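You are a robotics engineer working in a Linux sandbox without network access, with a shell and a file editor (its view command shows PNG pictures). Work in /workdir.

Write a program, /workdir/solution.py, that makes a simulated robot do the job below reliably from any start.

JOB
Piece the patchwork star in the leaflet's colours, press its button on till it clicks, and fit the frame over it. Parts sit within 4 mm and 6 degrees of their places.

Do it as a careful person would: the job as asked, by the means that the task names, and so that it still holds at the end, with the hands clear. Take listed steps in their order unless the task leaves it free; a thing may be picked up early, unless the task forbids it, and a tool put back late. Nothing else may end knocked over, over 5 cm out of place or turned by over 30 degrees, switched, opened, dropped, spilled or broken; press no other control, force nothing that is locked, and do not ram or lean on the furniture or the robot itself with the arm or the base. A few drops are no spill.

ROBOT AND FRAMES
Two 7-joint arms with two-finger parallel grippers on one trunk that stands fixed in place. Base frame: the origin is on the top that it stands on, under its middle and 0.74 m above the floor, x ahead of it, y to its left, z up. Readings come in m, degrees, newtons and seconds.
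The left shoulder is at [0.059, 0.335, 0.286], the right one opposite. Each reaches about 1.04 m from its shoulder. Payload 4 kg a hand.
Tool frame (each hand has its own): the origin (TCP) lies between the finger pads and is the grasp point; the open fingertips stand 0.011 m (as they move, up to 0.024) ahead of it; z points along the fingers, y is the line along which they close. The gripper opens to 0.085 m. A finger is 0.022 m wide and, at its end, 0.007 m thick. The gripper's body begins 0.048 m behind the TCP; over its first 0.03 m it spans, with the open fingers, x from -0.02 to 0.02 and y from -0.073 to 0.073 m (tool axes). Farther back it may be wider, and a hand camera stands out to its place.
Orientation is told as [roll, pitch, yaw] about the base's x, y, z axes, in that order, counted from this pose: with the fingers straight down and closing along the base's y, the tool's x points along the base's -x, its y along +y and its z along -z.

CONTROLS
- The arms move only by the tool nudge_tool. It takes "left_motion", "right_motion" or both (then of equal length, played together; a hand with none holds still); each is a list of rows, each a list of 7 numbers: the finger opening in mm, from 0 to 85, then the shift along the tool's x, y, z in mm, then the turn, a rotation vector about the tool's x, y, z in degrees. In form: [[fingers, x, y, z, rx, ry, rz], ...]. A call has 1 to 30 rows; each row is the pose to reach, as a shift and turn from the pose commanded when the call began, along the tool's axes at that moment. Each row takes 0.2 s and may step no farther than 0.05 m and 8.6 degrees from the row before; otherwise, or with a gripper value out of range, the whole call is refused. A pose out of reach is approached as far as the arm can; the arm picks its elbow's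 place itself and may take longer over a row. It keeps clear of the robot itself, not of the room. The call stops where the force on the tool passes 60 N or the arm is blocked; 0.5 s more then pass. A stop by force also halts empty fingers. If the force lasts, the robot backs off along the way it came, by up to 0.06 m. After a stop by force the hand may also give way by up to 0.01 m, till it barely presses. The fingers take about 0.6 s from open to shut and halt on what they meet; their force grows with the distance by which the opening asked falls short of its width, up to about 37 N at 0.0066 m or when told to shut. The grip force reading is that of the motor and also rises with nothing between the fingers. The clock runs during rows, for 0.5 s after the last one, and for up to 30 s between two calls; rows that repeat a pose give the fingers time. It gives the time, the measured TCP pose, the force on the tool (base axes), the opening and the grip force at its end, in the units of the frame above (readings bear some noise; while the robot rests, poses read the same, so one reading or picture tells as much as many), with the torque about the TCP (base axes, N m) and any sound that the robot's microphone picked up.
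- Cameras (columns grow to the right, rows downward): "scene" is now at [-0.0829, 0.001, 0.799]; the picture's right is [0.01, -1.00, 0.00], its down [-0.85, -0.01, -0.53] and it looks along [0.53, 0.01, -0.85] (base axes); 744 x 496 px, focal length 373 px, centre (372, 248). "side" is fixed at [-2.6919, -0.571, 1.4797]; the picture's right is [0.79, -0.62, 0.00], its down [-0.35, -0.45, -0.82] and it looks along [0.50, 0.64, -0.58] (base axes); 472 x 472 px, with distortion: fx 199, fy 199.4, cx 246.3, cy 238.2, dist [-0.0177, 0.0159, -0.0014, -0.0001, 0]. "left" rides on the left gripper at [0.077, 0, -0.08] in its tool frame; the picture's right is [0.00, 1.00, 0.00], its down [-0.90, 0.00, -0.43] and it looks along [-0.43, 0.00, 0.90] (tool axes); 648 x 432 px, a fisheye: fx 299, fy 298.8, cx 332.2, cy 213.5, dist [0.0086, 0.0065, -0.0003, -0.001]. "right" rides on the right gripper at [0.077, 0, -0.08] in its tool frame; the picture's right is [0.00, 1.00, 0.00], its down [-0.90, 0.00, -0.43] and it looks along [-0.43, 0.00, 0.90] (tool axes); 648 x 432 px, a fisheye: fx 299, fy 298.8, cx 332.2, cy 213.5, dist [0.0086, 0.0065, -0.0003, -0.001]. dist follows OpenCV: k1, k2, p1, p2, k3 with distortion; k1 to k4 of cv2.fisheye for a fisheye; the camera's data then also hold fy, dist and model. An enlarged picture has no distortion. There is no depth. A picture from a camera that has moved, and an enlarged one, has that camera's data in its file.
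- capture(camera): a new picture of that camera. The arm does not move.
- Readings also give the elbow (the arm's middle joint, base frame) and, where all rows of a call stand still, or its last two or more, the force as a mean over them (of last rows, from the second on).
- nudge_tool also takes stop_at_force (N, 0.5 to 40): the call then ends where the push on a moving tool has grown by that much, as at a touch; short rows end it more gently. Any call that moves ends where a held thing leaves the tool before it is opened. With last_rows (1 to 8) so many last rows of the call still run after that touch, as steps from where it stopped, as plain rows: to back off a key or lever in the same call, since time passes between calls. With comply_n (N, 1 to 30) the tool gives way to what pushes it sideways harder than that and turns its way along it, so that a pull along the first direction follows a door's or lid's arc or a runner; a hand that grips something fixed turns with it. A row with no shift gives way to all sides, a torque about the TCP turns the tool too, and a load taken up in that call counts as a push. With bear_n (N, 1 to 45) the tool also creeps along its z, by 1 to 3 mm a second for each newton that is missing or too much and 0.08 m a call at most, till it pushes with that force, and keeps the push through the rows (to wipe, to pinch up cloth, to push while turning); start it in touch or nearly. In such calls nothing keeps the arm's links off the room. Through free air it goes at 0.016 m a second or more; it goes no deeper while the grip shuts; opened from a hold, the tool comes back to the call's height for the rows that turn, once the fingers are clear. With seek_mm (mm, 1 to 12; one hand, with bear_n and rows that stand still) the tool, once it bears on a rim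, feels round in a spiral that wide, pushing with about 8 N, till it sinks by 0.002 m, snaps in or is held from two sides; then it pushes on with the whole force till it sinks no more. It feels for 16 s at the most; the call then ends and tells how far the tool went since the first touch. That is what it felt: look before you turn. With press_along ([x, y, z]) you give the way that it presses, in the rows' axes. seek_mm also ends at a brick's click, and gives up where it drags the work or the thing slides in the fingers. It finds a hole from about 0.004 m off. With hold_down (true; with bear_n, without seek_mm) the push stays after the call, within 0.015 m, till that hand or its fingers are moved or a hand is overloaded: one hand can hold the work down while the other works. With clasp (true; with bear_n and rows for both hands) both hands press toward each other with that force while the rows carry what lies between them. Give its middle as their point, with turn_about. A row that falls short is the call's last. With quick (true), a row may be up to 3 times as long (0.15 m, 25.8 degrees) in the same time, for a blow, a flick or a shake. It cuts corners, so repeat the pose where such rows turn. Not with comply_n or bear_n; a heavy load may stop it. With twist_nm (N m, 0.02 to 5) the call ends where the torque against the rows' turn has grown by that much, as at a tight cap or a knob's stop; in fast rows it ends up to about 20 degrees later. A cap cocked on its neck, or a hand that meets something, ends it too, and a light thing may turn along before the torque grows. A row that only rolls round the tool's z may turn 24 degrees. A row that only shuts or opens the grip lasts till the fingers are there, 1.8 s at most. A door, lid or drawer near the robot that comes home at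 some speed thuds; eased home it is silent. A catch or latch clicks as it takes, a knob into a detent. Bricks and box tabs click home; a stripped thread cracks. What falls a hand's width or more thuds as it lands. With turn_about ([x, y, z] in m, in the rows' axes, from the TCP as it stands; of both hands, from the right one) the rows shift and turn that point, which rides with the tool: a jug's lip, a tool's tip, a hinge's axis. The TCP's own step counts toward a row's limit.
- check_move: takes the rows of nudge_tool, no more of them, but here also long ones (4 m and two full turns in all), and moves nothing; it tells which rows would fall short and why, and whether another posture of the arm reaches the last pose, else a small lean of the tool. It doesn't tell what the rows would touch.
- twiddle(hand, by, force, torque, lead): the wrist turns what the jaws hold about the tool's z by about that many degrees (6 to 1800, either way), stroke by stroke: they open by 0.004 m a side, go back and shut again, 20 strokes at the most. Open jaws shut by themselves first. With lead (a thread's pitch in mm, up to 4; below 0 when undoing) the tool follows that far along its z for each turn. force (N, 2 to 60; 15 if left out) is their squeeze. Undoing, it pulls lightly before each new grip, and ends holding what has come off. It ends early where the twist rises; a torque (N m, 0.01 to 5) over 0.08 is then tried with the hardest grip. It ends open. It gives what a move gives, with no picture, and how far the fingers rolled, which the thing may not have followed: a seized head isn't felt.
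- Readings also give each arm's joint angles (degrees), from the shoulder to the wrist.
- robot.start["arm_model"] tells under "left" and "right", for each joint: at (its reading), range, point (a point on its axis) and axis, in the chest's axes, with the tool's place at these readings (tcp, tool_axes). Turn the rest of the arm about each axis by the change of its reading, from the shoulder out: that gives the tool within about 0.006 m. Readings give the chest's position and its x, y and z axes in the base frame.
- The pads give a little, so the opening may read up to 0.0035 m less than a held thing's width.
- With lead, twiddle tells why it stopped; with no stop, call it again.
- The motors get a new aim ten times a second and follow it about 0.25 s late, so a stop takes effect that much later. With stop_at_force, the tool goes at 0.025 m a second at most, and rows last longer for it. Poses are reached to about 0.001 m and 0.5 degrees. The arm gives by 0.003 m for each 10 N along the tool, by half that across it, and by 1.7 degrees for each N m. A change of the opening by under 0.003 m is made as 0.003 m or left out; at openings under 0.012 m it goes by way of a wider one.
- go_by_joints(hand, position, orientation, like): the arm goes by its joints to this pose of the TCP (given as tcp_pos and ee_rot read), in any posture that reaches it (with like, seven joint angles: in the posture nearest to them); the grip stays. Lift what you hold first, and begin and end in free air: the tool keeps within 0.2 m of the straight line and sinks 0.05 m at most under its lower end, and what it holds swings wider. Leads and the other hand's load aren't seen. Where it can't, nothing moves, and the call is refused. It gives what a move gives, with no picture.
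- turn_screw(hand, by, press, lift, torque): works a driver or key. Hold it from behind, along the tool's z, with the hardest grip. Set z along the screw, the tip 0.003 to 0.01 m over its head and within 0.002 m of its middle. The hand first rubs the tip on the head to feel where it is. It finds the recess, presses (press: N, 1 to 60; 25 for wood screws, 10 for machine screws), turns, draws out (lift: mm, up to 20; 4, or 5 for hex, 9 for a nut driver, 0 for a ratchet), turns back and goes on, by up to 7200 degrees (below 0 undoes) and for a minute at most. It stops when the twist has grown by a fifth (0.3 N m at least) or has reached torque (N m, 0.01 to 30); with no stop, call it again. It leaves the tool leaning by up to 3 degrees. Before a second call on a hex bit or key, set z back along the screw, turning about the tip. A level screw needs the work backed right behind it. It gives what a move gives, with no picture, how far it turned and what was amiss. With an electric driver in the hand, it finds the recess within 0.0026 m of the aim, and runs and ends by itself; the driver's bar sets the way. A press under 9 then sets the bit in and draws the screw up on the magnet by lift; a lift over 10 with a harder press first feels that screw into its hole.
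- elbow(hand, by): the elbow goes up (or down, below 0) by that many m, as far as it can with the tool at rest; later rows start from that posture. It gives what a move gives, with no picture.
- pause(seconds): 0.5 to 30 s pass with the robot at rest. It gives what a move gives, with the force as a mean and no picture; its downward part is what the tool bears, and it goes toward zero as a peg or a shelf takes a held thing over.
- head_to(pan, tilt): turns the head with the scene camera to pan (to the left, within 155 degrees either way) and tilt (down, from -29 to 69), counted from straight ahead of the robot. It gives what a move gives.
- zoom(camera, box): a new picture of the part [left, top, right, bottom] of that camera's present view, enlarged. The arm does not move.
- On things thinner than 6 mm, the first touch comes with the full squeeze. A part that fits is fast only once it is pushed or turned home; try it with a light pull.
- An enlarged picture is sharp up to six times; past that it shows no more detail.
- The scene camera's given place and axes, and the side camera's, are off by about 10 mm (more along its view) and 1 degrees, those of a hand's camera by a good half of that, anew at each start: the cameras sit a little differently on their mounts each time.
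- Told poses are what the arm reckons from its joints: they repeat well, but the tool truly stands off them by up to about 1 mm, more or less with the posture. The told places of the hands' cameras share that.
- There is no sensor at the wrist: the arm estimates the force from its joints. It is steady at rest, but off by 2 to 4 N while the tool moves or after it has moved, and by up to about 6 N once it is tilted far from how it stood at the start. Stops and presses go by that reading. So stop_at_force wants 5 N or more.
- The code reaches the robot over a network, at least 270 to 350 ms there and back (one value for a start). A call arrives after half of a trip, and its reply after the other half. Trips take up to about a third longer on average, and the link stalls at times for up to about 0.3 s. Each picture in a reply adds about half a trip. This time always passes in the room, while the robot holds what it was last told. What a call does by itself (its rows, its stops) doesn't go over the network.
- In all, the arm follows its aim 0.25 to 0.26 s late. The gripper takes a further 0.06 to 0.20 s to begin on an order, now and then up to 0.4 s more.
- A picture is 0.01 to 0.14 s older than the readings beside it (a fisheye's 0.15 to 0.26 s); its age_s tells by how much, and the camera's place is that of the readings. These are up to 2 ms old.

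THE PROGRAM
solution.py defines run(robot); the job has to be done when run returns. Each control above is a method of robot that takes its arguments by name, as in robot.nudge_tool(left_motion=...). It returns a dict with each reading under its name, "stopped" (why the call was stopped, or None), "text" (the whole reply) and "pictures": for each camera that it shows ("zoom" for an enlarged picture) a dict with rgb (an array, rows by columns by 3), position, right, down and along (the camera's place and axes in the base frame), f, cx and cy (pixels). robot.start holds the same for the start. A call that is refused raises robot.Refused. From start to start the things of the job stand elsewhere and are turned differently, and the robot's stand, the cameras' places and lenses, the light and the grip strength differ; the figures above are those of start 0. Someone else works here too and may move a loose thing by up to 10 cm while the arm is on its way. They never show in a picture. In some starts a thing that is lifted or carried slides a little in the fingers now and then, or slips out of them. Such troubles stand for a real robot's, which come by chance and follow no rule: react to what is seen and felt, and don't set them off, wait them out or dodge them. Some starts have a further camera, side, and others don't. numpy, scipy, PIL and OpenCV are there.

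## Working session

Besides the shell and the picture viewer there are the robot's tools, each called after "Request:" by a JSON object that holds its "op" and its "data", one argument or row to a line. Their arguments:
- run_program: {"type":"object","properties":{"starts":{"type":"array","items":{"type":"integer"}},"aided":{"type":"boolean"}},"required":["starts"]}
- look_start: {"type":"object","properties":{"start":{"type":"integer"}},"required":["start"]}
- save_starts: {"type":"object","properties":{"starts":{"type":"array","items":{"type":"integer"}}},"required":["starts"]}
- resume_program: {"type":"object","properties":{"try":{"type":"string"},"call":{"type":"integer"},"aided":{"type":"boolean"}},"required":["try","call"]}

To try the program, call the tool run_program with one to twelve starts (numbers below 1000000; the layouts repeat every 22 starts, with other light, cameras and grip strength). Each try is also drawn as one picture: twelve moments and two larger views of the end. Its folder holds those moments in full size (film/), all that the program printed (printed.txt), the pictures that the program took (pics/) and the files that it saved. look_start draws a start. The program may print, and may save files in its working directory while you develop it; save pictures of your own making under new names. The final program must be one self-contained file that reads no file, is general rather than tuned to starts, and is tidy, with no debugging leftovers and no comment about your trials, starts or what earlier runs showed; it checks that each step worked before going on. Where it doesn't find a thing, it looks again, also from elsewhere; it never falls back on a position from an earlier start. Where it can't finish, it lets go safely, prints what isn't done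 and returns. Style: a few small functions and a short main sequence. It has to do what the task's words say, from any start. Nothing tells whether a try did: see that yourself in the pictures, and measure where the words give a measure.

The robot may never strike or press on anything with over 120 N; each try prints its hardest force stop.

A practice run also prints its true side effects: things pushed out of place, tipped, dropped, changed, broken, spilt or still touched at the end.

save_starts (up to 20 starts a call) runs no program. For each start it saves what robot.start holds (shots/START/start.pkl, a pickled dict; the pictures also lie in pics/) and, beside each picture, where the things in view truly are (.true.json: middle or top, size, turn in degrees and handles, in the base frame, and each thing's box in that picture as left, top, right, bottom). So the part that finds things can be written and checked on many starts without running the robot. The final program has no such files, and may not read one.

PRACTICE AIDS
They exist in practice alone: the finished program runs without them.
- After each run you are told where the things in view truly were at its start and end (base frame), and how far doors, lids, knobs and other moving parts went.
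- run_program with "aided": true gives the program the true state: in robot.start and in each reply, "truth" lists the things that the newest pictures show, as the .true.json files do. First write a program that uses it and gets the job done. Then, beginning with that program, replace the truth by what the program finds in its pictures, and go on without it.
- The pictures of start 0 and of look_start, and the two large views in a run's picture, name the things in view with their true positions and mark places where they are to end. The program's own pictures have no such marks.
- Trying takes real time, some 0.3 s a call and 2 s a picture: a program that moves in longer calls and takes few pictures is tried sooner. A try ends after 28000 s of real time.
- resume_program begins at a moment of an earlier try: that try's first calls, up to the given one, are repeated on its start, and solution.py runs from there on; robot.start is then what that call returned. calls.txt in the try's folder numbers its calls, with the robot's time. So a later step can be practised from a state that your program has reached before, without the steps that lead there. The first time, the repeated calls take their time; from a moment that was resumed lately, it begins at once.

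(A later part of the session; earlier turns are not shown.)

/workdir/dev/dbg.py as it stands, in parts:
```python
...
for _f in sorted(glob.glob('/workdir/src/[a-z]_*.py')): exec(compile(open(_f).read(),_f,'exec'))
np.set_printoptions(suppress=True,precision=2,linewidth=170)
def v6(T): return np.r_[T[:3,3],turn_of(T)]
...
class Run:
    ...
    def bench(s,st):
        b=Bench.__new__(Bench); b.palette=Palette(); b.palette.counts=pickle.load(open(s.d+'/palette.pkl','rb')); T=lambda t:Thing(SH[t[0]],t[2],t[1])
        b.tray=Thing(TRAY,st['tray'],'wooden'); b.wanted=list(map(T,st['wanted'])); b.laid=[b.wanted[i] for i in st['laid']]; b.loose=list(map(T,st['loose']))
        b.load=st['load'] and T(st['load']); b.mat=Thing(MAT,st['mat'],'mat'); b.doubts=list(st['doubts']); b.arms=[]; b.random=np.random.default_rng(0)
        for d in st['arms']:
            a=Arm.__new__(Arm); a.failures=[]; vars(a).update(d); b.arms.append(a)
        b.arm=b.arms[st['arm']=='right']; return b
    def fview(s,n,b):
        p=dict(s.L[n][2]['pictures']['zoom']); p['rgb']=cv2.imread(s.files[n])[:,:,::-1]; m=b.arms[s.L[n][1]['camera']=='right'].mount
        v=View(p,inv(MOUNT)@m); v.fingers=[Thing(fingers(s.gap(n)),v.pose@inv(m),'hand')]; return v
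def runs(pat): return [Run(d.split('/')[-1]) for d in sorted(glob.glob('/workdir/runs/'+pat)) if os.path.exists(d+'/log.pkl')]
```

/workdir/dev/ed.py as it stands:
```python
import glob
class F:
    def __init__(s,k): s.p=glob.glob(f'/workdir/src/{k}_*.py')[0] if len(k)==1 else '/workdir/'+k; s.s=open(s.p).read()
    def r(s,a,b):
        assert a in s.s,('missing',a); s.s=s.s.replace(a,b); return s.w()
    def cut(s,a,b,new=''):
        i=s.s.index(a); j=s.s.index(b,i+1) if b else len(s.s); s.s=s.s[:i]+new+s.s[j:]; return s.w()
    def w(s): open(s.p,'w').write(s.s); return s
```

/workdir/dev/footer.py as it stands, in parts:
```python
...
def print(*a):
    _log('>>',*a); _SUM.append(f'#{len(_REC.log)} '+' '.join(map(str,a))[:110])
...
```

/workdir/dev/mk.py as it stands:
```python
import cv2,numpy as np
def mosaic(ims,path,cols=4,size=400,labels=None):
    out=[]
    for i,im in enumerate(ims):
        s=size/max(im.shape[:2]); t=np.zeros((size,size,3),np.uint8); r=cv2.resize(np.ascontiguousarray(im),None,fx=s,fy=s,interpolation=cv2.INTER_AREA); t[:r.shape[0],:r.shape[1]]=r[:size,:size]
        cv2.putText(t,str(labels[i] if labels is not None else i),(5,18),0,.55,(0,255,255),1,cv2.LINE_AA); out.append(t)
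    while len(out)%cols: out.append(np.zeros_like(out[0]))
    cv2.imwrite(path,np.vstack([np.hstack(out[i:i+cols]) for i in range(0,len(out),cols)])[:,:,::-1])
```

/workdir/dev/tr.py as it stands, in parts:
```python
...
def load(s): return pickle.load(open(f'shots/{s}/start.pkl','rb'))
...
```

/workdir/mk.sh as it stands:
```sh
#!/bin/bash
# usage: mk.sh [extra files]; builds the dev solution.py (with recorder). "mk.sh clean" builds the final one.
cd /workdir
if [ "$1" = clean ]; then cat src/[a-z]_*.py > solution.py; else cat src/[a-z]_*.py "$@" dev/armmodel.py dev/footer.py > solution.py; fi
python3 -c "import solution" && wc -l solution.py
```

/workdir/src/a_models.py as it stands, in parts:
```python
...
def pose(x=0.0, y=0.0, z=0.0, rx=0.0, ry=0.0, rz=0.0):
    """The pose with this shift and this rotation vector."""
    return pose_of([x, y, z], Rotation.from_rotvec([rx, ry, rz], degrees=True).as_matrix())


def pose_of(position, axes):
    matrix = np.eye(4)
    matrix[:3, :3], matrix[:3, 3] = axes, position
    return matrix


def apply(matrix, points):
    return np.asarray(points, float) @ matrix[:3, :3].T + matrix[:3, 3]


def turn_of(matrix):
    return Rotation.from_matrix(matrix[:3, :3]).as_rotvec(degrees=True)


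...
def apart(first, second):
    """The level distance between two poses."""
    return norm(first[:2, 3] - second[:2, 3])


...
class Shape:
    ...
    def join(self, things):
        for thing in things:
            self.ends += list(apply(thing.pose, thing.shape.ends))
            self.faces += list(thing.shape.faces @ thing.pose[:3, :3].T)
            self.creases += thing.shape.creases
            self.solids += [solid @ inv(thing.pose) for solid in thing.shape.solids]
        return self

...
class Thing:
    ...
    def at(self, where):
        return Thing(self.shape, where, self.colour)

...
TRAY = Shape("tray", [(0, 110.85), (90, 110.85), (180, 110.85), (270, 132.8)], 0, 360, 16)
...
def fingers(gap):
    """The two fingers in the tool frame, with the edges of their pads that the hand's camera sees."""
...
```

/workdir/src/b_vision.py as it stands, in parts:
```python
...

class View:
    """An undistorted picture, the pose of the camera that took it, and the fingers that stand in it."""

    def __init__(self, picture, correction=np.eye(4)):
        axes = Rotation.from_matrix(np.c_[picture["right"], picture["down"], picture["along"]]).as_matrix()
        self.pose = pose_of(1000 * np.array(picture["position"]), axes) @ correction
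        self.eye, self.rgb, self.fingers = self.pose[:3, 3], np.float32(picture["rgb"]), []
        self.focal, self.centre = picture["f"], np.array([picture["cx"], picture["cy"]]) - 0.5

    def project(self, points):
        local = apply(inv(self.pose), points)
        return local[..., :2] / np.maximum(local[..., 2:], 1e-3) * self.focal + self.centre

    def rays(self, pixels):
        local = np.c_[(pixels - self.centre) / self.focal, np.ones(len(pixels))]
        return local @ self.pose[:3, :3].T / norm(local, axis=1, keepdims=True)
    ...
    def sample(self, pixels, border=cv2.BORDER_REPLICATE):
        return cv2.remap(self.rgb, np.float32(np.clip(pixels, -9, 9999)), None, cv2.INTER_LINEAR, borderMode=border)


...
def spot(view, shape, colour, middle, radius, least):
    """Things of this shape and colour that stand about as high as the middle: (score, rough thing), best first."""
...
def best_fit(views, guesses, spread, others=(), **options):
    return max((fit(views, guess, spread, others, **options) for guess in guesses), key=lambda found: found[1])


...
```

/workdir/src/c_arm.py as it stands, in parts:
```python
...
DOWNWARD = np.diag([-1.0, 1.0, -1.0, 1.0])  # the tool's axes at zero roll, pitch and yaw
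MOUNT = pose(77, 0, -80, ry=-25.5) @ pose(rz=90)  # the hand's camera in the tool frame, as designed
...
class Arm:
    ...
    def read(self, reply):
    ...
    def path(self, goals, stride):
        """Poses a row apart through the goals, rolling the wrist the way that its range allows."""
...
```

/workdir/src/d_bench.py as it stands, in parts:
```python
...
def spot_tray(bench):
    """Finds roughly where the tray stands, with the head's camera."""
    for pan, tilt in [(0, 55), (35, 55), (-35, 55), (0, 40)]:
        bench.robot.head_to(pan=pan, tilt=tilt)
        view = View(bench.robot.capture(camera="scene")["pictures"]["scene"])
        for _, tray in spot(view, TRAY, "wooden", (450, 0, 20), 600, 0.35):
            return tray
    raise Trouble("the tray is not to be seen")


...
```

```bash
cd /workdir; head -c 600 shots/100/pics/000_scene.true.json
```

```text
{"time_s": 0.0, "things": [{"name": "cream square patch", "centre": [0.127, -0.12, 0.019], "size": [0.049, 0.049, 0.02], "yaw": 45.0, "tilt": 0, "foot_top_z": [0.009, 0.029], "box": [426, 332, 456, 362]}, {"name": "cream square patch", "centre": [0.184, -0.064, 0.019], "size": [0.049, 0.049, 0.02], "yaw": 45.0, "tilt": 0, "foot_top_z": [0.009, 0.029], "box": [405, 307, 433, 335]}, {"name": "cream square patch", "centre": [0.24, -0.007, 0.019], "size": [0.049, 0.049, 0.02], "yaw": 45.0, "tilt": 0, "foot_top_z": [0.009, 0.029], "box": [385, 284, 412, 310]}, {"name": "cream square patch", "centre
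```

```bash
cd /workdir; cat > dev/t31.py <<'E'
from dbg import *
from multiprocessing import Pool
def und(p,f=420,n=760):
    K=np.array([[p['f'],0,p['cx']-.5],[0,p['fy'],p['cy']-.5],[0,0,1]]); P=np.array([[f,0,n/2-.5],[0,f,n*.42-.5],[0,0,1]])
    m=cv2.fisheye.initUndistortRectifyMap(K,np.array(p['dist']),np.eye(3),P,(n,int(n*.8)),cv2.CV_32FC1)
    return dict(p,rgb=cv2.remap(np.asarray(p['rgb']),*m,cv2.INTER_CUBIC),f=f,cx=n/2,cy=n*.42)
def one(n):
    s=pickle.load(open(f'/workdir/shots/{n}/start.pkl','rb'))
    th=[t for c in('scene','left','right','side') if os.path.exists(f'/workdir/shots/{n}/pics/000_{c}.true.json') for t in json.load(open(f'/workdir/shots/{n}/pics/000_{c}.true.json'))['things']]
    pts={(t['name'].split()[0],*t['centre'][:2],t['yaw']) for t in th}
    A,B,C={('cream',.297,.049,45.),('orange',.361,-.035,135.),('pink',.715,.104,45.)},{('cream',.425,-.105,90.),('orange',.53,-.119,180.),('blue',.658,-.119,180.)},{('cream',.425,-.205,90.),('pink',.682,.129,90.)}
    stand='A' if pts&A else 'B' if pts&B else 'C' if pts&C else '?'
    out=dict(n=n,stand=stand,names={t['name'] for t in th})
    if stand=='?': out['pts']=sorted(pts)[:3]; return out
    T={'A':pose(477.5,88.5,21,rz=45),'B':pose(525,50,21,rz=90),'C':pose(525,-50,21,rz=90)}[stand]
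    sp=spot(View(s['pictures']['scene']),TRAY,'wooden',(450,0,20),600,0.2); out['spot']=(round(float(sp[0][0]),2),round(apart(sp[0][1].pose,T))) if sp else (0,0)
    for side in('left','right'):
        p=s['pictures'][side]; v=View(und(p))
        tcp=pose_of(1000*np.array(s[side+'_tcp_pos']),Rotation.from_euler('xyz',s[side+'_ee_rot'],degrees=True).as_matrix())@DOWNWARD
        told=Thing(fingers(85.2),tcp,'hand')
        seen,sup=best_fit([v],[told.at(tcp@pose(x,0,z)) for x,z in product((-10,0,10),range(-18,19,9))],(12,16,12,2,2,2),passes=(1,.5,.25,.25))
        m=inv(seen.pose)@v.pose
        P=apply(seen.pose,[(11,sd*46.6,z) for sd in(1,-1) for z in range(-22,4,3)])
        pad=np.median(v.sample(v.project(P)[None])[0],0)
        g=np.float32(p['rgb']).mean(2); lap=g-cv2.medianBlur(g,3)
        gr=lambda x:np.percentile(np.hypot(*np.gradient(x)),99.7)
        out[side]=dict(told=v6(inv(MOUNT)@inv(tcp)@v.pose),mount=np.r_[m[:3,3]-MOUNT[:3,3],turn_of(inv(MOUNT)@m)],sup=sup,pad=pad,noise=np.abs(lap[-30:,280:380]).mean(),sharp=gr(g)/gr(cv2.GaussianBlur(g,(0,0),1.5)),q=s[side+'_joint angles'],tcp=tcp[:3,3],sat=(np.asarray(p['rgb']).max(2)>250).mean())
    return out
if __name__=='__main__':
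    ns=sorted(int(d.split('/')[-2]) for d in glob.glob('/workdir/shots/*/start.pkl'))
    pickle.dump(Pool(os.cpu_count()).map(one,ns),open('/workdir/tmp/scan.pkl','wb'))
E
nproc; time ./py t31.py; cat > dev/t32.py <<'E'
from dbg import *
O=pickle.load(open('/workdir/tmp/scan.pkl','rb'))
print({s:sorted({o['n']%22 for o in O if o['stand']==s}) for s in 'ABC?'},[ (o['n'],o['pts']) for o in O if o['stand']=='?'], set().union(*(o['names'] for o in O)))
O=[o for o in O if o['stand']!='?']
print('spot',sorted((o['spot'],o['n']) for o in O)[:8],'far',[(o['spot'],o['n']) for o in O if o['spot'][1]>45])
def ext(name,f,k=4):
    L=sorted((round(float(f(o[s])),2),f"{o['n']}{s[0]}{o['stand']}") for o in O for s in('left','right'))
    print(name,' '.join(f'{b}:{a}' for a,b in L[:k]),'| med',L[len(L)//2][0],'|',' '.join(f'{b}:{a}' for a,b in L[-k:]))
for i in range(6): ext(f'told{i}',lambda d:d['told'][i],3)
for i in range(6): ext(f'mount{i}',lambda d:d['mount'][i],3)
ext('sup',lambda d:d['sup'],8); ext('bright',lambda d:d['pad'][1]); ext('r/g',lambda d:d['pad'][0]/d['pad'][1]); ext('b/g',lambda d:d['pad'][2]/d['pad'][1]); ext('noise',lambda d:d['noise']); ext('sharp',lambda d:d['sharp']); ext('sat',lambda d:d['sat'])
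for i in range(7): ext(f'q{i}',lambda d:d['q'][i],3)
for i in range(3): ext(f'tcp{i}',lambda d:abs(d['tcp'][i]),3)
E
./py t32.py
```

```text
2
{'A': [0, 1, 3, 4, 5, 6, 7, 9, 10, 11, 12, 13, 14, 15, 16, 17, 18, 20, 21], 'B': [2, 8], 'C': [19], '?': []} [] {'pink triangle patch', 'blue diamond patch', 'green diamond patch', 'cream square patch', 'red diamond patch', 'orange diamond patch'}
spot [((0.66, 10), 130), ((0.7, 2), 1008), ((0.7, 8), 20), ((0.7, 8), 52034), ((0.7, 11), 113), ((0.7, 13), 52031), ((0.7, 16), 158), ((0.7, 23), 21)] far [((0.71, 55), 23), ((0.73, 54), 24), ((0.73, 62), 134), ((0.72, 49), 139), ((0.7, 60), 52022), ((0.73, 69), 52027), ((0.74, 48), 52032)]
told0 30rB:-1.17 1007rA:-1.01 900044rB:-1.0 | med 0.06 | 147rA:0.93 900050rB:1.0 107rC:1.07
told1 52030rA:-3.22 900046rA:-2.28 8rB:-1.53 | med 0.05 | 5rA:0.95 52029rA:1.0 34rA:1.08
told2 900041rA:-0.63 35rA:-0.61 52032rB:-0.59 | med 0.04 | 52027lC:2.54 104lA:4.65 900045lA:6.08
told3 900059lA:-0.19 134rB:-0.16 134lB:-0.15 | med 0.01 | 1014rB:0.16 6lA:0.17 6rA:0.2
told4 148lA:-0.15 148rA:-0.14 900047rA:-0.12 | med 0.0 | 52038lB:0.15 22lA:0.16 128rA:0.18
told5 52031rA:-0.15 141rA:-0.14 23rA:-0.14 | med -0.01 | 900046rA:0.1 1005rA:0.11 5lA:0.15
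mount0 0lA:-11.88 900048rA:-11.86 151lC:-11.35 | med -0.59 | 26lA:11.1 1017lA:11.17 20rA:11.47
mount1 112lB:-8.45 52037lA:-7.95 1012lA:-7.64 | med 0.2 | 147lA:7.96 153lA:9.43 900049lA:10.28
mount2 100lA:-14.43 52027lC:-13.43 107rC:-12.94 | med -0.11 | 7rA:15.09 19rC:15.67 21rA:16.8
mount3 26lA:-0.78 900046lA:-0.72 121rA:-0.63 | med 0.2 | 109lA:0.93 900050rB:0.97 1009lC:1.06
mount4 1013rA:-1.65 900049rA:-1.27 11rA:-1.26 | med -0.1 | 4lA:1.24 1009lC:1.38 112lB:1.59
mount5 20lA:-1.3 900041rA:-1.2 1012lA:-0.91 | med 0.1 | 19lC:1.27 31lA:1.37 148rA:2.04
sup 148rA:0.59 0rA:0.6 1018rA:0.62 103rA:0.62 31lA:0.62 113rA:0.63 130rA:0.63 135rA:0.63 | med 0.76 | 52025lA:0.83 52030rA:0.83 900047rA:0.83 900051lA:0.83 134rB:0.84 52021rA:0.84 129rC:0.85 23rA:0.85
bright 156lB:79.0 148lA:79.59 107lC:80.16 112lB:81.15 | med 108.91 | 34rA:139.51 158rA:142.78 116rA:159.17 136rA:162.72
r/g 110lA:0.95 34lA:1.0 120lA:1.03 126rA:1.03 | med 1.14 | 151lC:1.22 19rC:1.23 52032rB:1.24 6rA:1.24
b/g 109rA:0.77 112rB:0.78 30rB:0.78 112lB:0.79 | med 0.85 | 22lA:0.94 900043lA:0.94 159rA:0.96 110lA:0.97
noise 130rA:0.33 18rA:0.33 39lA:0.34 100lA:0.35 | med 0.79 | 21rA:1.84 112rB:1.93 128rA:2.2 52022rA:2.44
sharp 113rA:1.51 158lA:1.53 116lA:1.54 0rA:1.55 | med 2.01 | 147lA:2.59 900047rA:2.59 23rA:2.61 52020lA:2.64
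sat 0lA:0.0 0rA:0.0 1001lA:0.0 1001rA:0.0 | med 0.02 | 52038rB:0.21 151rC:0.22 24rB:0.22 116rA:0.26
q0 1009rC:-65.5 19rC:-46.1 1007rA:-44.3 | med -10.0 | 1016rA:131.4 52034rA:131.4 1005rA:131.5
q1 52034rA:-49.5 1005rA:-47.8 28rA:-47.8 | med 26.4 | 1007rA:51.0 20rA:51.1 900056rA:51.1
q2 20rA:-89.2 900056rA:-89.2 1007rA:-89.1 | med -40.1 | 28rA:87.2 1016rA:88.3 52034rA:90.1
q3 107lC:54.1 19lC:56.5 151lC:59.5 | med 91.0 | 131lA:100.5 52027rC:100.6 12lA:100.9
q4 124rA:-34.0 52022rA:-34.0 5rA:-34.0 | med 13.2 | 20rA:51.1 900056rA:51.1 1007rA:51.2
q5 6lA:66.8 34lA:67.4 1006lA:67.8 | med 76.7 | 1016rA:92.3 19lC:92.3 1005rA:92.9
q6 900057rA:-163.8 147rA:-163.7 125rA:-163.6 | med 142.9 | 119rA:166.7 10rA:168.1 15rA:168.1
tcp0 1009rC:318.0 52027rC:378.2 52025lA:398.9 | med 493.5 | 19lC:536.5 107lC:541.0 151lC:542.0
tcp1 151lC:41.6 107lC:54.5 19lC:84.5 | med 242.5 | 151rC:381.4 129rC:397.0 1009rC:717.5
tcp2 119rA:243.7 52020rA:243.9 52024rA:243.9 | med 279.0 | 1015lA:357.0 900049lA:357.3 159lA:357.6
real	5m59.634s
user	11m8.273s
sys	0m8.510s
```

```bash
cd /workdir/dev; python3 - <<'E'
from ed import F
F('c').r("""        self.told_mount = MOUNT @ pose(z=apply(inv(self.pose @ MOUNT), View(self.lens).eye)[2])
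""","").r("""        self.failures = []  # tool""","""        self.told = [apply(inv(self.pose), View(self.lens).eye)]  # where on the hand each picture says the camera is
        self.failures = []  # tool""").r("""        view = View(self.robot.zoom(camera=self.side, box=box)["pictures"]["zoom"], inv(self.told_mount) @ self.mount)
""","""        picture = self.robot.zoom(camera=self.side, box=box)["pictures"]["zoom"]
        self.told.append(apply(inv(self.pose), View(picture).eye))
        view = View(picture, inv(pose_of(np.median(self.told, axis=0), MOUNT[:3, :3])) @ self.mount)
""")
E
cd ..; cat > dev/t33.py <<'E'
from dbg import *
for r in runs('034*')+runs('032_start6[48]'):
  for side in('left','right'):
    A=[];T=None
    for c in r.L[1:]:
        rep=c[2]
        if c[1].get('camera')==side and T is not None and 'zoom' in rep['pictures']: A.append(apply(inv(T),1000*np.array(rep['pictures']['zoom']['position']))-MOUNT[:3,3]); T=None
        elif side+'_tcp_pos' in rep: T=pose_of(1000*np.array(rep[side+'_tcp_pos']),Rotation.from_euler('xyz',rep[side+'_ee_rot'],degrees=True).as_matrix())@DOWNWARD
    if A: print(r.name,side,len(A),np.median(A,0),np.std(A,0),np.median(A[:4],0))
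E
./py t33.py; ./mk.sh
```

```text
034_start71 left 111 [-2.76  0.31  5.07] [0.3  0.39 0.3 ] [-2.49 -0.14  5.05]
034_start71 right 9 [-0.56 -0.59 -0.13] [0.36 0.42 0.21] [-0.63 -0.58 -0.12]
034_start75 left 68 [0.24 0.28 0.1 ] [0.32 0.34 0.25] [ 0.02  0.32 -0.1 ]
034_start76 left 103 [-0.32  0.42 -0.01] [0.34 0.45 0.29] [-0.63 -0.02  0.25]
034_start76 right 4 [0.04 0.19 0.06] [0.83 0.3  0.32] [0.04 0.19 0.06]
034_start78 left 74 [-0.35  0.1   0.04] [0.3  0.35 0.27] [-0.12 -0.    0.05]
032_start64 left 197 [ 0.19 -0.53  0.06] [0.28 0.42 0.25] [ 0.27 -0.09  0.03]
032_start64 right 35 [ 0.22  0.22 -0.01] [0.7  0.62 0.29] [-0.13  0.09 -0.07]
032_start68 left 121 [ 0.15 -0.39  0.03] [0.36 0.4  0.29] [ 0.14 -0.35  0.22]
032_start68 right 26 [ 0.66  0.33 -0.01] [0.5  0.42 0.24] [ 0.6  -0.03 -0.14]
1526 solution.py
```

```bash
cd /workdir; cat > dev/t33.py <<'E'
from dbg import *
for r in runs('034*')+runs('032_start6[48]'):
  for side in('left','right'):
    A=[];B=[];T=None;Q=[]
    for c in r.L[1:]:
        rep=c[2]
        if c[1].get('camera')==side and T is not None and 'zoom' in rep['pictures']:
            p=dict(rep['pictures']['zoom'],rgb=np.zeros((2,2,3))); C=View(p).pose
            B.append(C[:3,3]-(T@MOUNT)[:3,3]); A.append(np.c_[T[:3,:3],np.eye(3)]); Q.append(turn_of(inv(T)@C@inv(MOUNT))); T=None
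        elif side+'_tcp_pos' in rep: T=pose_of(1000*np.array(rep[side+'_tcp_pos']),Rotation.from_euler('xyz',rep[side+'_ee_rot'],degrees=True).as_matrix())@DOWNWARD
    if len(A)>20:
        A=np.vstack(A); b=np.hstack(B); x=np.linalg.solve(A.T@A+np.eye(6)*.1,A.T@b)
        print(r.name,side,len(B),'tool',x[:3],'base',x[3:],'res',(b-A@x).reshape(-1,3).std(0),'rot',np.mean(Q,0),np.std(Q,0))
        if r.name=='034_start78': print(np.array(B)[:30].round(1).T)
E
./py t33.py
```

```text
034_start71 left 111 tool [-2.47 -0.01  5.13] base [-0.48 -0.04  0.05] res [0.33 0.24 0.29] rot [0.05 0.12 0.05] [0.08 0.07 0.04]
034_start75 left 68 tool [-0.08  0.02  0.2 ] base [ 0.06 -0.46  0.14] res [0.24 0.23 0.25] rot [-0.01 -0.05 -0.03] [0.07 0.05 0.07]
034_start76 left 103 tool [-0.12 -0.1   0.16] base [-0.56 -0.28  0.16] res [0.31 0.32 0.27] rot [-0.02  0.03  0.05] [0.05 0.04 0.04]
034_start78 left 74 tool [-0.   -0.03 -0.01] base [-0.44  0.19 -0.05] res [0.22 0.23 0.25] rot [ 0.03 -0.03 -0.04] [0.05 0.05 0.04]
[[-0.3 -0.4 -0.5 -0.5 -0.  -0.4 -0.5 -0.8 -0.1 -0.5 -0.4 -0.2 -0.8 -0.2 -0.2 -0.8 -0.7 -0.3 -0.4 -0.5 -0.1 -0.5 -0.7 -0.5 -0.3 -0.5 -0.6 -0.4 -0.4 -0.9]
 [ 0.2  0.1  0.4  0.1 -0.   0.7  0.2 -0.1  0.4  0.1  0.4  0.6  0.   0.1  0.4 -0.1  0.2  0.5  0.1  0.3  0.2  0.  -0.2 -0.1  0.5  0.6  0.2  0.3  0.3 -0.2]
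 [ 0.   0.1 -0.3  0.  -0.5 -0.   1.   0.2 -0.1 -0.4 -0.1  0.1  0.   0.   0.  -0.1 -0.4 -0.2  0.5 -0.3  0.1 -0.3 -0.3 -0.2 -0.1  0.1 -0.1 -0.2  0.  -0.2]]
032_start64 left 197 tool [-0.11 -0.04  0.12] base [0.58 0.18 0.11] res [0.31 0.29 0.24] rot [-0.01 -0.   -0.08] [0.05 0.04 0.04]
032_start64 right 35 tool [-0.09 -0.03 -0.07] base [ 0.38 -0.83 -0.02] res [0.18 0.31 0.28] rot [-0.   -0.   -0.08] [0.06 0.05 0.05]
032_start68 left 121 tool [-0.1   0.07  0.51] base [0.21 0.58 0.51] res [0.25 0.36 0.29] rot [-0.    0.01  0.05] [0.05 0.04 0.04]
032_start68 right 26 tool [-0.16 -0.07 -0.13] base [ 0.92 -0.3  -0.1 ] res [0.17 0.19 0.26] rot [-0.    0.01  0.05] [0.03 0.03 0.05]
```

```bash
cd /workdir/dev; python3 - <<'E'
from ed import F
F('c').r("""        self.told = [apply(inv(self.pose), View(self.lens).eye)]  # where on the hand each picture says the camera is
""","").r("""        self.told.append(apply(inv(self.pose), View(picture).eye))
        view = View(picture, inv(pose_of(np.median(self.told, axis=0), MOUNT[:3, :3])) @ self.mount)
        self.pose = view.pose @ inv(self.mount)
        view.fingers = [Thing(fingers(self.gap), self.pose, "hand")]
        return view
""","""        self.pose = pose_of(self.pose[:3, 3], (told_pose(picture) @ inv(MOUNT))[:3, :3])  # finer than the reading
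        return View(picture, self.pose @ self.mount, [Thing(fingers(self.gap), self.pose, "hand")])
""")
F('b').r('''class View:
    """An undistorted picture, the pose of the camera that took it, and the fingers that stand in it."""

    def __init__(self, picture, correction=np.eye(4)):
        axes = Rotation.from_matrix(np.c_[picture["right"], picture["down"], picture["along"]]).as_matrix()
        self.pose = pose_of(1000 * np.array(picture["position"]), axes) @ correction
        self.eye, self.rgb, self.fingers = self.pose[:3, 3], np.float32(picture["rgb"]), []
''','''def told_pose(picture):
    axes = Rotation.from_matrix(np.c_[picture["right"], picture["down"], picture["along"]]).as_matrix()
    return pose_of(1000 * np.array(picture["position"]), axes)


class View:
    """An undistorted picture, the pose of the camera that took it, and the fingers that stand in it."""

    def __init__(self, picture, camera, hand=()):
        self.pose, self.eye, self.rgb, self.fingers = camera, camera[:3, 3], np.float32(picture["rgb"]), hand
''')
F('d').r("""        view = View(bench.robot.capture(camera="scene")["pictures"]["scene"])
        for _, tray in spot(view, TRAY,""","""        picture = bench.robot.capture(camera="scene")["pictures"]["scene"]
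        for _, tray in spot(View(picture, told_pose(picture)), TRAY,""")
s=open('dbg.py').read()
s=s.replace("np.set_printoptions","_View=View\ndef View(p,c=np.eye(4)): return _View(p,told_pose(p)@c,[])\nnp.set_printoptions",1)
s=s.replace("v=View(p,inv(MOUNT)@m); v.fingers","side=s.L[n][1]['camera']; xyz=next(1000*np.array(s.L[k][2][side+'_tcp_pos']) for k in range(n-1,0,-1) if side+'_motion' in s.L[k][1])\n        v=_View(p,pose_of(xyz,(told_pose(p)@inv(MOUNT))[:3,:3])@m); v.fingers")
open('dbg.py','w').write(s)
E
cd ..; cat dev/footer.py | head -70; ./mk.sh; cat > dev/t34.py <<'E'
from dbg import *
O=pickle.load(open('/workdir/tmp/scan.pkl','rb'))
seen=set()
for o in O:
    k=tuple(int(round(q/25)) for s in('left','right') for q in o[s]['q'][:3])+(o['stand'],)
    if o['n']<100: seen.add(k)
    elif k not in seen: seen.add(k); print(o['n'],o['n']%22,o['stand'],[np.int32(o[s]['q']).tolist() for s in('left','right')],[o[s]['tcp'].round() for s in('left','right')])
E
./py t34.py
```

```text
import pickle as _pickle, traceback as _tb, time as _time, builtins as _b
_LOG=[]; _SUM=[]
def _log(*a): _LOG.append(' '.join(map(str,a)))
def print(*a):
    _log('>>',*a); _SUM.append(f'#{len(_REC.log)} '+' '.join(map(str,a))[:110])
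def _l(v): return str(np.round(v,1).tolist()).replace(',','')
class _Rec:
    def __init__(s, robot):
        s._r=robot; s.start=robot.start; s.Refused=robot.Refused; s.log=[]
    def __getattr__(s, name):
        def call(**kw):
            r=getattr(s._r,name)(**kw)
            e=dict(r); e['pictures']={k:{**p,'rgb':None} for k,p in r['pictures'].items()}
            s.log.append((name,kw,e)); n=len(s.log)
            side=kw.get('hand') or ('left' if 'left_motion' in kw else 'right')
            if side+'_tcp_pos' in r:
                extra=[l[:100] for l in r['text'].split('\n') if not l.startswith(('time','left_','right_','chest','head')) and 'joints allow' not in l]
                rows=kw.get(side+'_motion',[[0]])
                _log(f"#{n} t{r['time']} {name[:4] if name!='nudge_tool' else ''}{side[0]} n{len(rows)} g{rows[-1][0]:.0f}",_l(np.array(r[side+'_tcp_pos'])*1000),_l(r[side+'_ee_rot']),'F',_l(r[side+'_force']),'gap',round(r[side+'_finger_gap']*1000,1),'q',_l(np.int32(r[side+'_joint angles'])),*extra)
            return r
        return call
_FITS=[]
_fit=fit
def _plain(t): return (t.shape.name,t.colour,t.pose)
def fit(views,thing,spread,others=(),*a,**k):
    R,s=_fit(views,thing,spread,others,*a,**k); T=R.pose; d=inv(thing.pose)@T; who=[f.name for f in _tb.extract_stack() if not f.name.startswith('<') and f.name not in('best_fit','level_fit')][-2]
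    _FITS.append(dict(n=len(_REC.log),who=who,view=views[-1].pose,thing=_plain(thing),others=[_plain(o) for o in [*views[-1].fingers,*others]],T=T,s=s))
    line=f"#{len(_REC.log)} fit {who} {thing} s={s:.2f} {_l(T[:3,3])} yaw {heading(T[:3,0]):.1f} tilt {tilt_of(T):.1f} d {_l(np.r_[d[:3,3],turn_of(d)])}"
    if _LOG and _LOG[-1].split(' s=')[0]==line.split(' s=')[0] and who not in('check_patches','measure_load'):
        if s>float(_LOG[-1].split(' s=')[1][:4]): _LOG[-1]=line
    else: _log(line)
    return R,s
_COUNT={}; _STATES=[]
def _trace(name):
    f=globals()[name]
    def g(bench,*a):
        _COUNT[name]=_COUNT.get(name,0)+1
        if bench.tray: _STATES.append(dict(n=len(_REC.log),name=name,args=[_plain(x) if isinstance(x,Thing) else x for x in a[:1]],tray=bench.tray.pose,wanted=[_plain(t) for t in bench.wanted],laid=[bench.wanted.index(t) for t in bench.laid],loose=[_plain(t) for t in bench.loose],load=bench.load and _plain(bench.load),mat=bench.mat and bench.mat.pose,doubts=list(bench.doubts),arm=bench.arm and bench.arm.side,arms=[{k:v for k,v in vars(x).items() if k not in('robot','lens')} for x in bench.arms]))
        _log(f'#{len(_REC.log)} == {name}',*[x for x in a if isinstance(x,(Thing,str))][:1]); r=f(bench,*a)
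        if name=='examine': _log('   ->',r and (_l(r.middle),round(tilt_of(r.pose))))
        return r
    globals()[name]=g
for _n in ('examine','hunt','slide','unhem','install','let_go','bring','survey','turn_over'): _trace(_n)
_Bench=Bench
class Bench(_Bench):
    def __init__(s,robot):
        global _B
        _Bench.__init__(s,robot); _B=s
_move=Arm.move
def _mv(s,*a,**k):
    r=_move(s,*a,**k); _LOG[-1]+=' OFF '+_l(s.pose[:3,3]-s.aim[:3,3])+_l(turn_of(s.pose@inv(s.aim))); return r
Arm.move=_mv
_cal=calibrate
def calibrate(b):
    _cal(b); a=b.arm; _log('mount',a.side,_l(a.mount[:3,3]-MOUNT[:3,3]),np.round(turn_of(inv(MOUNT)@a.mount),2),'tray',_l(b.tray.middle))
_run=run
def run(robot):
    global _REC
    _REC=_Rec(robot); t0=_time.time()
    if 'arm_model' not in robot.start or 'left' not in robot.start['pictures'] or robot.start.get('time',1)>0:
        st=dict(_REC.pause(seconds=0.5)); st['arm_model']=robot.start.get('arm_model',_ARM_MODEL)
        st['pictures']={c:_REC.capture(camera=c)['pictures'][c] for c in ('left','right')}; _REC.start=st
    try: _run(_REC)
    except SystemError: _SUM.append('(test stop)')
    except Exception: _log(_tb.format_exc()); _SUM.append('CRASH '+_tb.format_exc()[-400:])
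    _pickle.dump((dict(_REC.start),_REC.log,_FITS),open('log.pkl','wb')); open('log.txt','w').write('\n'.join(_LOG)+'\n')
    _pickle.dump({k:np.float32(v) for k,v in _B.palette.counts.items()},open('palette.pkl','wb')); _pickle.dump(_STATES,open('states.pkl','wb'))
    _b.print('\n'.join([x.replace('Trouble: ','') for x in (lambda S:S[:6]+S[6:][-2:])([x for x in _SUM if 'DROP' not in x])]),{k:v for k,v in _COUNT.items() if k not in('install','bring','survey')},'| real',round(_time.time()-t0),'cpu',round(_time.process_time()))
1525 solution.py
101 13 A [[3, 7, -16, 89, 2, 82, 159], [-17, 17, -53, 85, 14, 84, 143]] [array([405., 217., 354.]), array([ 422., -184.,  350.])]
103 15 A [[-10, 31, -47, 81, 23, 77, 142], [37, 26, 57, 90, -23, 75, -156]] [array([511., 184., 271.]), array([ 499., -335.,  271.])]
104 16 A [[0, 18, -36, 84, 10, 81, 143], [-31, 27, -45, 91, 20, 69, 161]] [array([435., 148., 330.]), array([ 499., -335.,  245.])]
109 21 A [[-4, 13, -32, 93, 7, 75, 150], [38, 28, 59, 93, -25, 72, -153]] [array([418., 190., 306.]), array([ 499., -336.,  244.])]
110 0 A [[-28, 29, -65, 80, 26, 87, 144], [40, 30, 64, 94, -28, 73, -150]] [array([484., 246., 333.]), array([ 499., -335.,  244.])]
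112 2 B [[4, 15, -27, 81, 7, 84, 148], [-7, 18, -44, 84, 12, 82, 143]] [array([432., 156., 354.]), array([ 431., -161.,  339.])]
118 8 B [[-13, 27, -40, 89, 18, 70, 149], [42, 32, 69, 93, -30, 76, -148]] [array([495., 225., 250.]), array([ 499., -336.,  250.])]
119 9 A [[-10, 18, -46, 87, 13, 79, 142], [-25, 25, -35, 91, 15, 68, 166]] [array([428., 167., 323.]), array([ 499., -335.,  244.])]
120 10 A [[-3, 18, -37, 89, 11, 76, 144], [43, 34, 71, 94, -33, 76, -146]] [array([431., 160., 307.]), array([ 500., -336.,  244.])]
121 11 A [[-37, 25, -83, 89, 25, 87, 133], [-6, 18, -42, 87, 12, 79, 142]] [array([406., 215., 345.]), array([ 431., -160.,  318.])]
123 13 A [[-16, 23, -58, 91, 20, 77, 136], [-14, 32, -50, 85, 25, 74, 140]] [array([428., 167., 297.]), array([ 507., -196.,  251.])]
125 15 A [[-16, 21, -35, 92, 13, 70, 157], [28, 22, 42, 91, -15, 72, -163]] [array([477., 260., 264.]), array([ 498., -335.,  264.])]
129 19 C [[12, 18, -22, 79, 7, 83, 145], [24, 31, 54, 82, -25, 78, -149]] [array([443., 123., 338.]), array([ 535., -397.,  267.])]
130 20 A [[-17, 24, -64, 83, 22, 85, 133], [-38, 33, -60, 91, 29, 73, 153]] [array([432., 157., 336.]), array([ 499., -335.,  244.])]
134 2 B [[7, 22, -31, 88, 12, 72, 139], [-34, 21, -70, 99, 21, 74, 139]] [array([445., 116., 272.]), array([ 403., -220.,  288.])]
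136 4 A [[-37, 30, -84, 97, 30, 80, 128], [-44, 45, -81, 90, 45, 83, 139]] [array([405., 218., 297.]), array([ 499., -336.,  244.])]
138 6 A [[0, 17, -32, 89, 9, 75, 145], [-43, 42, -77, 91, 41, 80, 142]] [array([432., 156., 303.]), array([ 498., -335.,  244.])]
140 8 B [[0, 19, -34, 90, 11, 73, 143], [37, 25, 57, 88, -21, 78, -157]] [array([435., 150., 287.]), array([ 499., -335.,  287.])]
141 9 A [[-7, 13, -37, 86, 8, 82, 150], [33, 25, 50, 93, -21, 70, -158]] [array([420., 187., 346.]), array([ 499., -335.,  245.])]
145 13 A [[-33, 39, -78, 89, 39, 83, 132], [3, 19, -33, 85, 10, 78, 142]] [array([482., 251., 270.]), array([ 439., -137.,  310.])]
151 19 C [[22, 37, -18, 59, 11, 84, 141], [27, 30, 55, 81, -25, 80, -151]] [array([542.,  42., 282.]), array([ 533., -381.,  283.])]
155 1 A [[-27, 33, -68, 82, 30, 84, 139], [-42, 40, -73, 91, 39, 78, 144]] [array([491., 233., 305.]), array([ 499., -336.,  244.])]
1001 11 A [[-12, 28, -46, 81, 20, 79, 146], [-4, 18, -41, 82, 12, 83, 143]] [array([504., 204., 292.]), array([ 433., -154.,  342.])]
1009 19 C [[8, 22, -32, 80, 11, 80, 139], [-65, 23, -13, 82, 5, 74, -128]] [array([447., 107., 318.]), array([ 318., -718.,  280.])]
1015 3 A [[-36, 24, -81, 87, 24, 88, 135], [-25, 25, -35, 91, 15, 68, 166]] [array([408., 214., 357.]), array([ 499., -335.,  244.])]
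1016 4 A [[-25, 29, -59, 85, 26, 79, 143], [131, -46, 88, 88, 46, 92, 138]] [array([489., 237., 290.]), array([ 500., -336.,  291.])]
1018 6 A [[-36, 26, -82, 90, 25, 86, 133], [-34, 30, -52, 91, 24, 71, 157]] [array([408., 212., 338.]), array([ 499., -335.,  244.])]
52020 12 A [[-22, 12, -48, 98, 9, 73, 152], [-33, 29, -50, 91, 23, 70, 158]] [array([401., 224., 299.]), array([ 500., -336.,  244.])]
52021 13 A [[-6, 18, -39, 93, 12, 72, 143], [-5, 18, -41, 85, 11, 81, 143]] [array([428., 169., 283.]), array([ 431., -158.,  332.])]
52027 19 C [[1, 23, -41, 82, 15, 79, 136], [121, -31, 74, 100, 30, 88, 129]] [array([446., 112., 309.]), array([ 378., -261.,  334.])]
52034 4 A [[-20, 11, -45, 97, 8, 75, 154], [131, -49, 90, 94, 49, 87, 135]] [array([401., 226., 310.]), array([ 499., -335.,  244.])]
900042 0 A [[-39, 23, -80, 94, 23, 81, 136], [28, 23, 41, 93, -16, 68, -162]] [array([402., 224., 321.]), array([ 499., -335.,  244.])]
900044 2 B [[-3, 21, -39, 94, 14, 69, 140], [-37, 35, -79, 86, 34, 86, 138]] [array([434., 153., 259.]), array([ 472., -268.,  311.])]
900050 8 B [[6, 21, -32, 84, 12, 76, 140], [-41, 38, -70, 91, 36, 77, 147]] [array([445., 119., 299.]), array([ 499., -336.,  244.])]
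```

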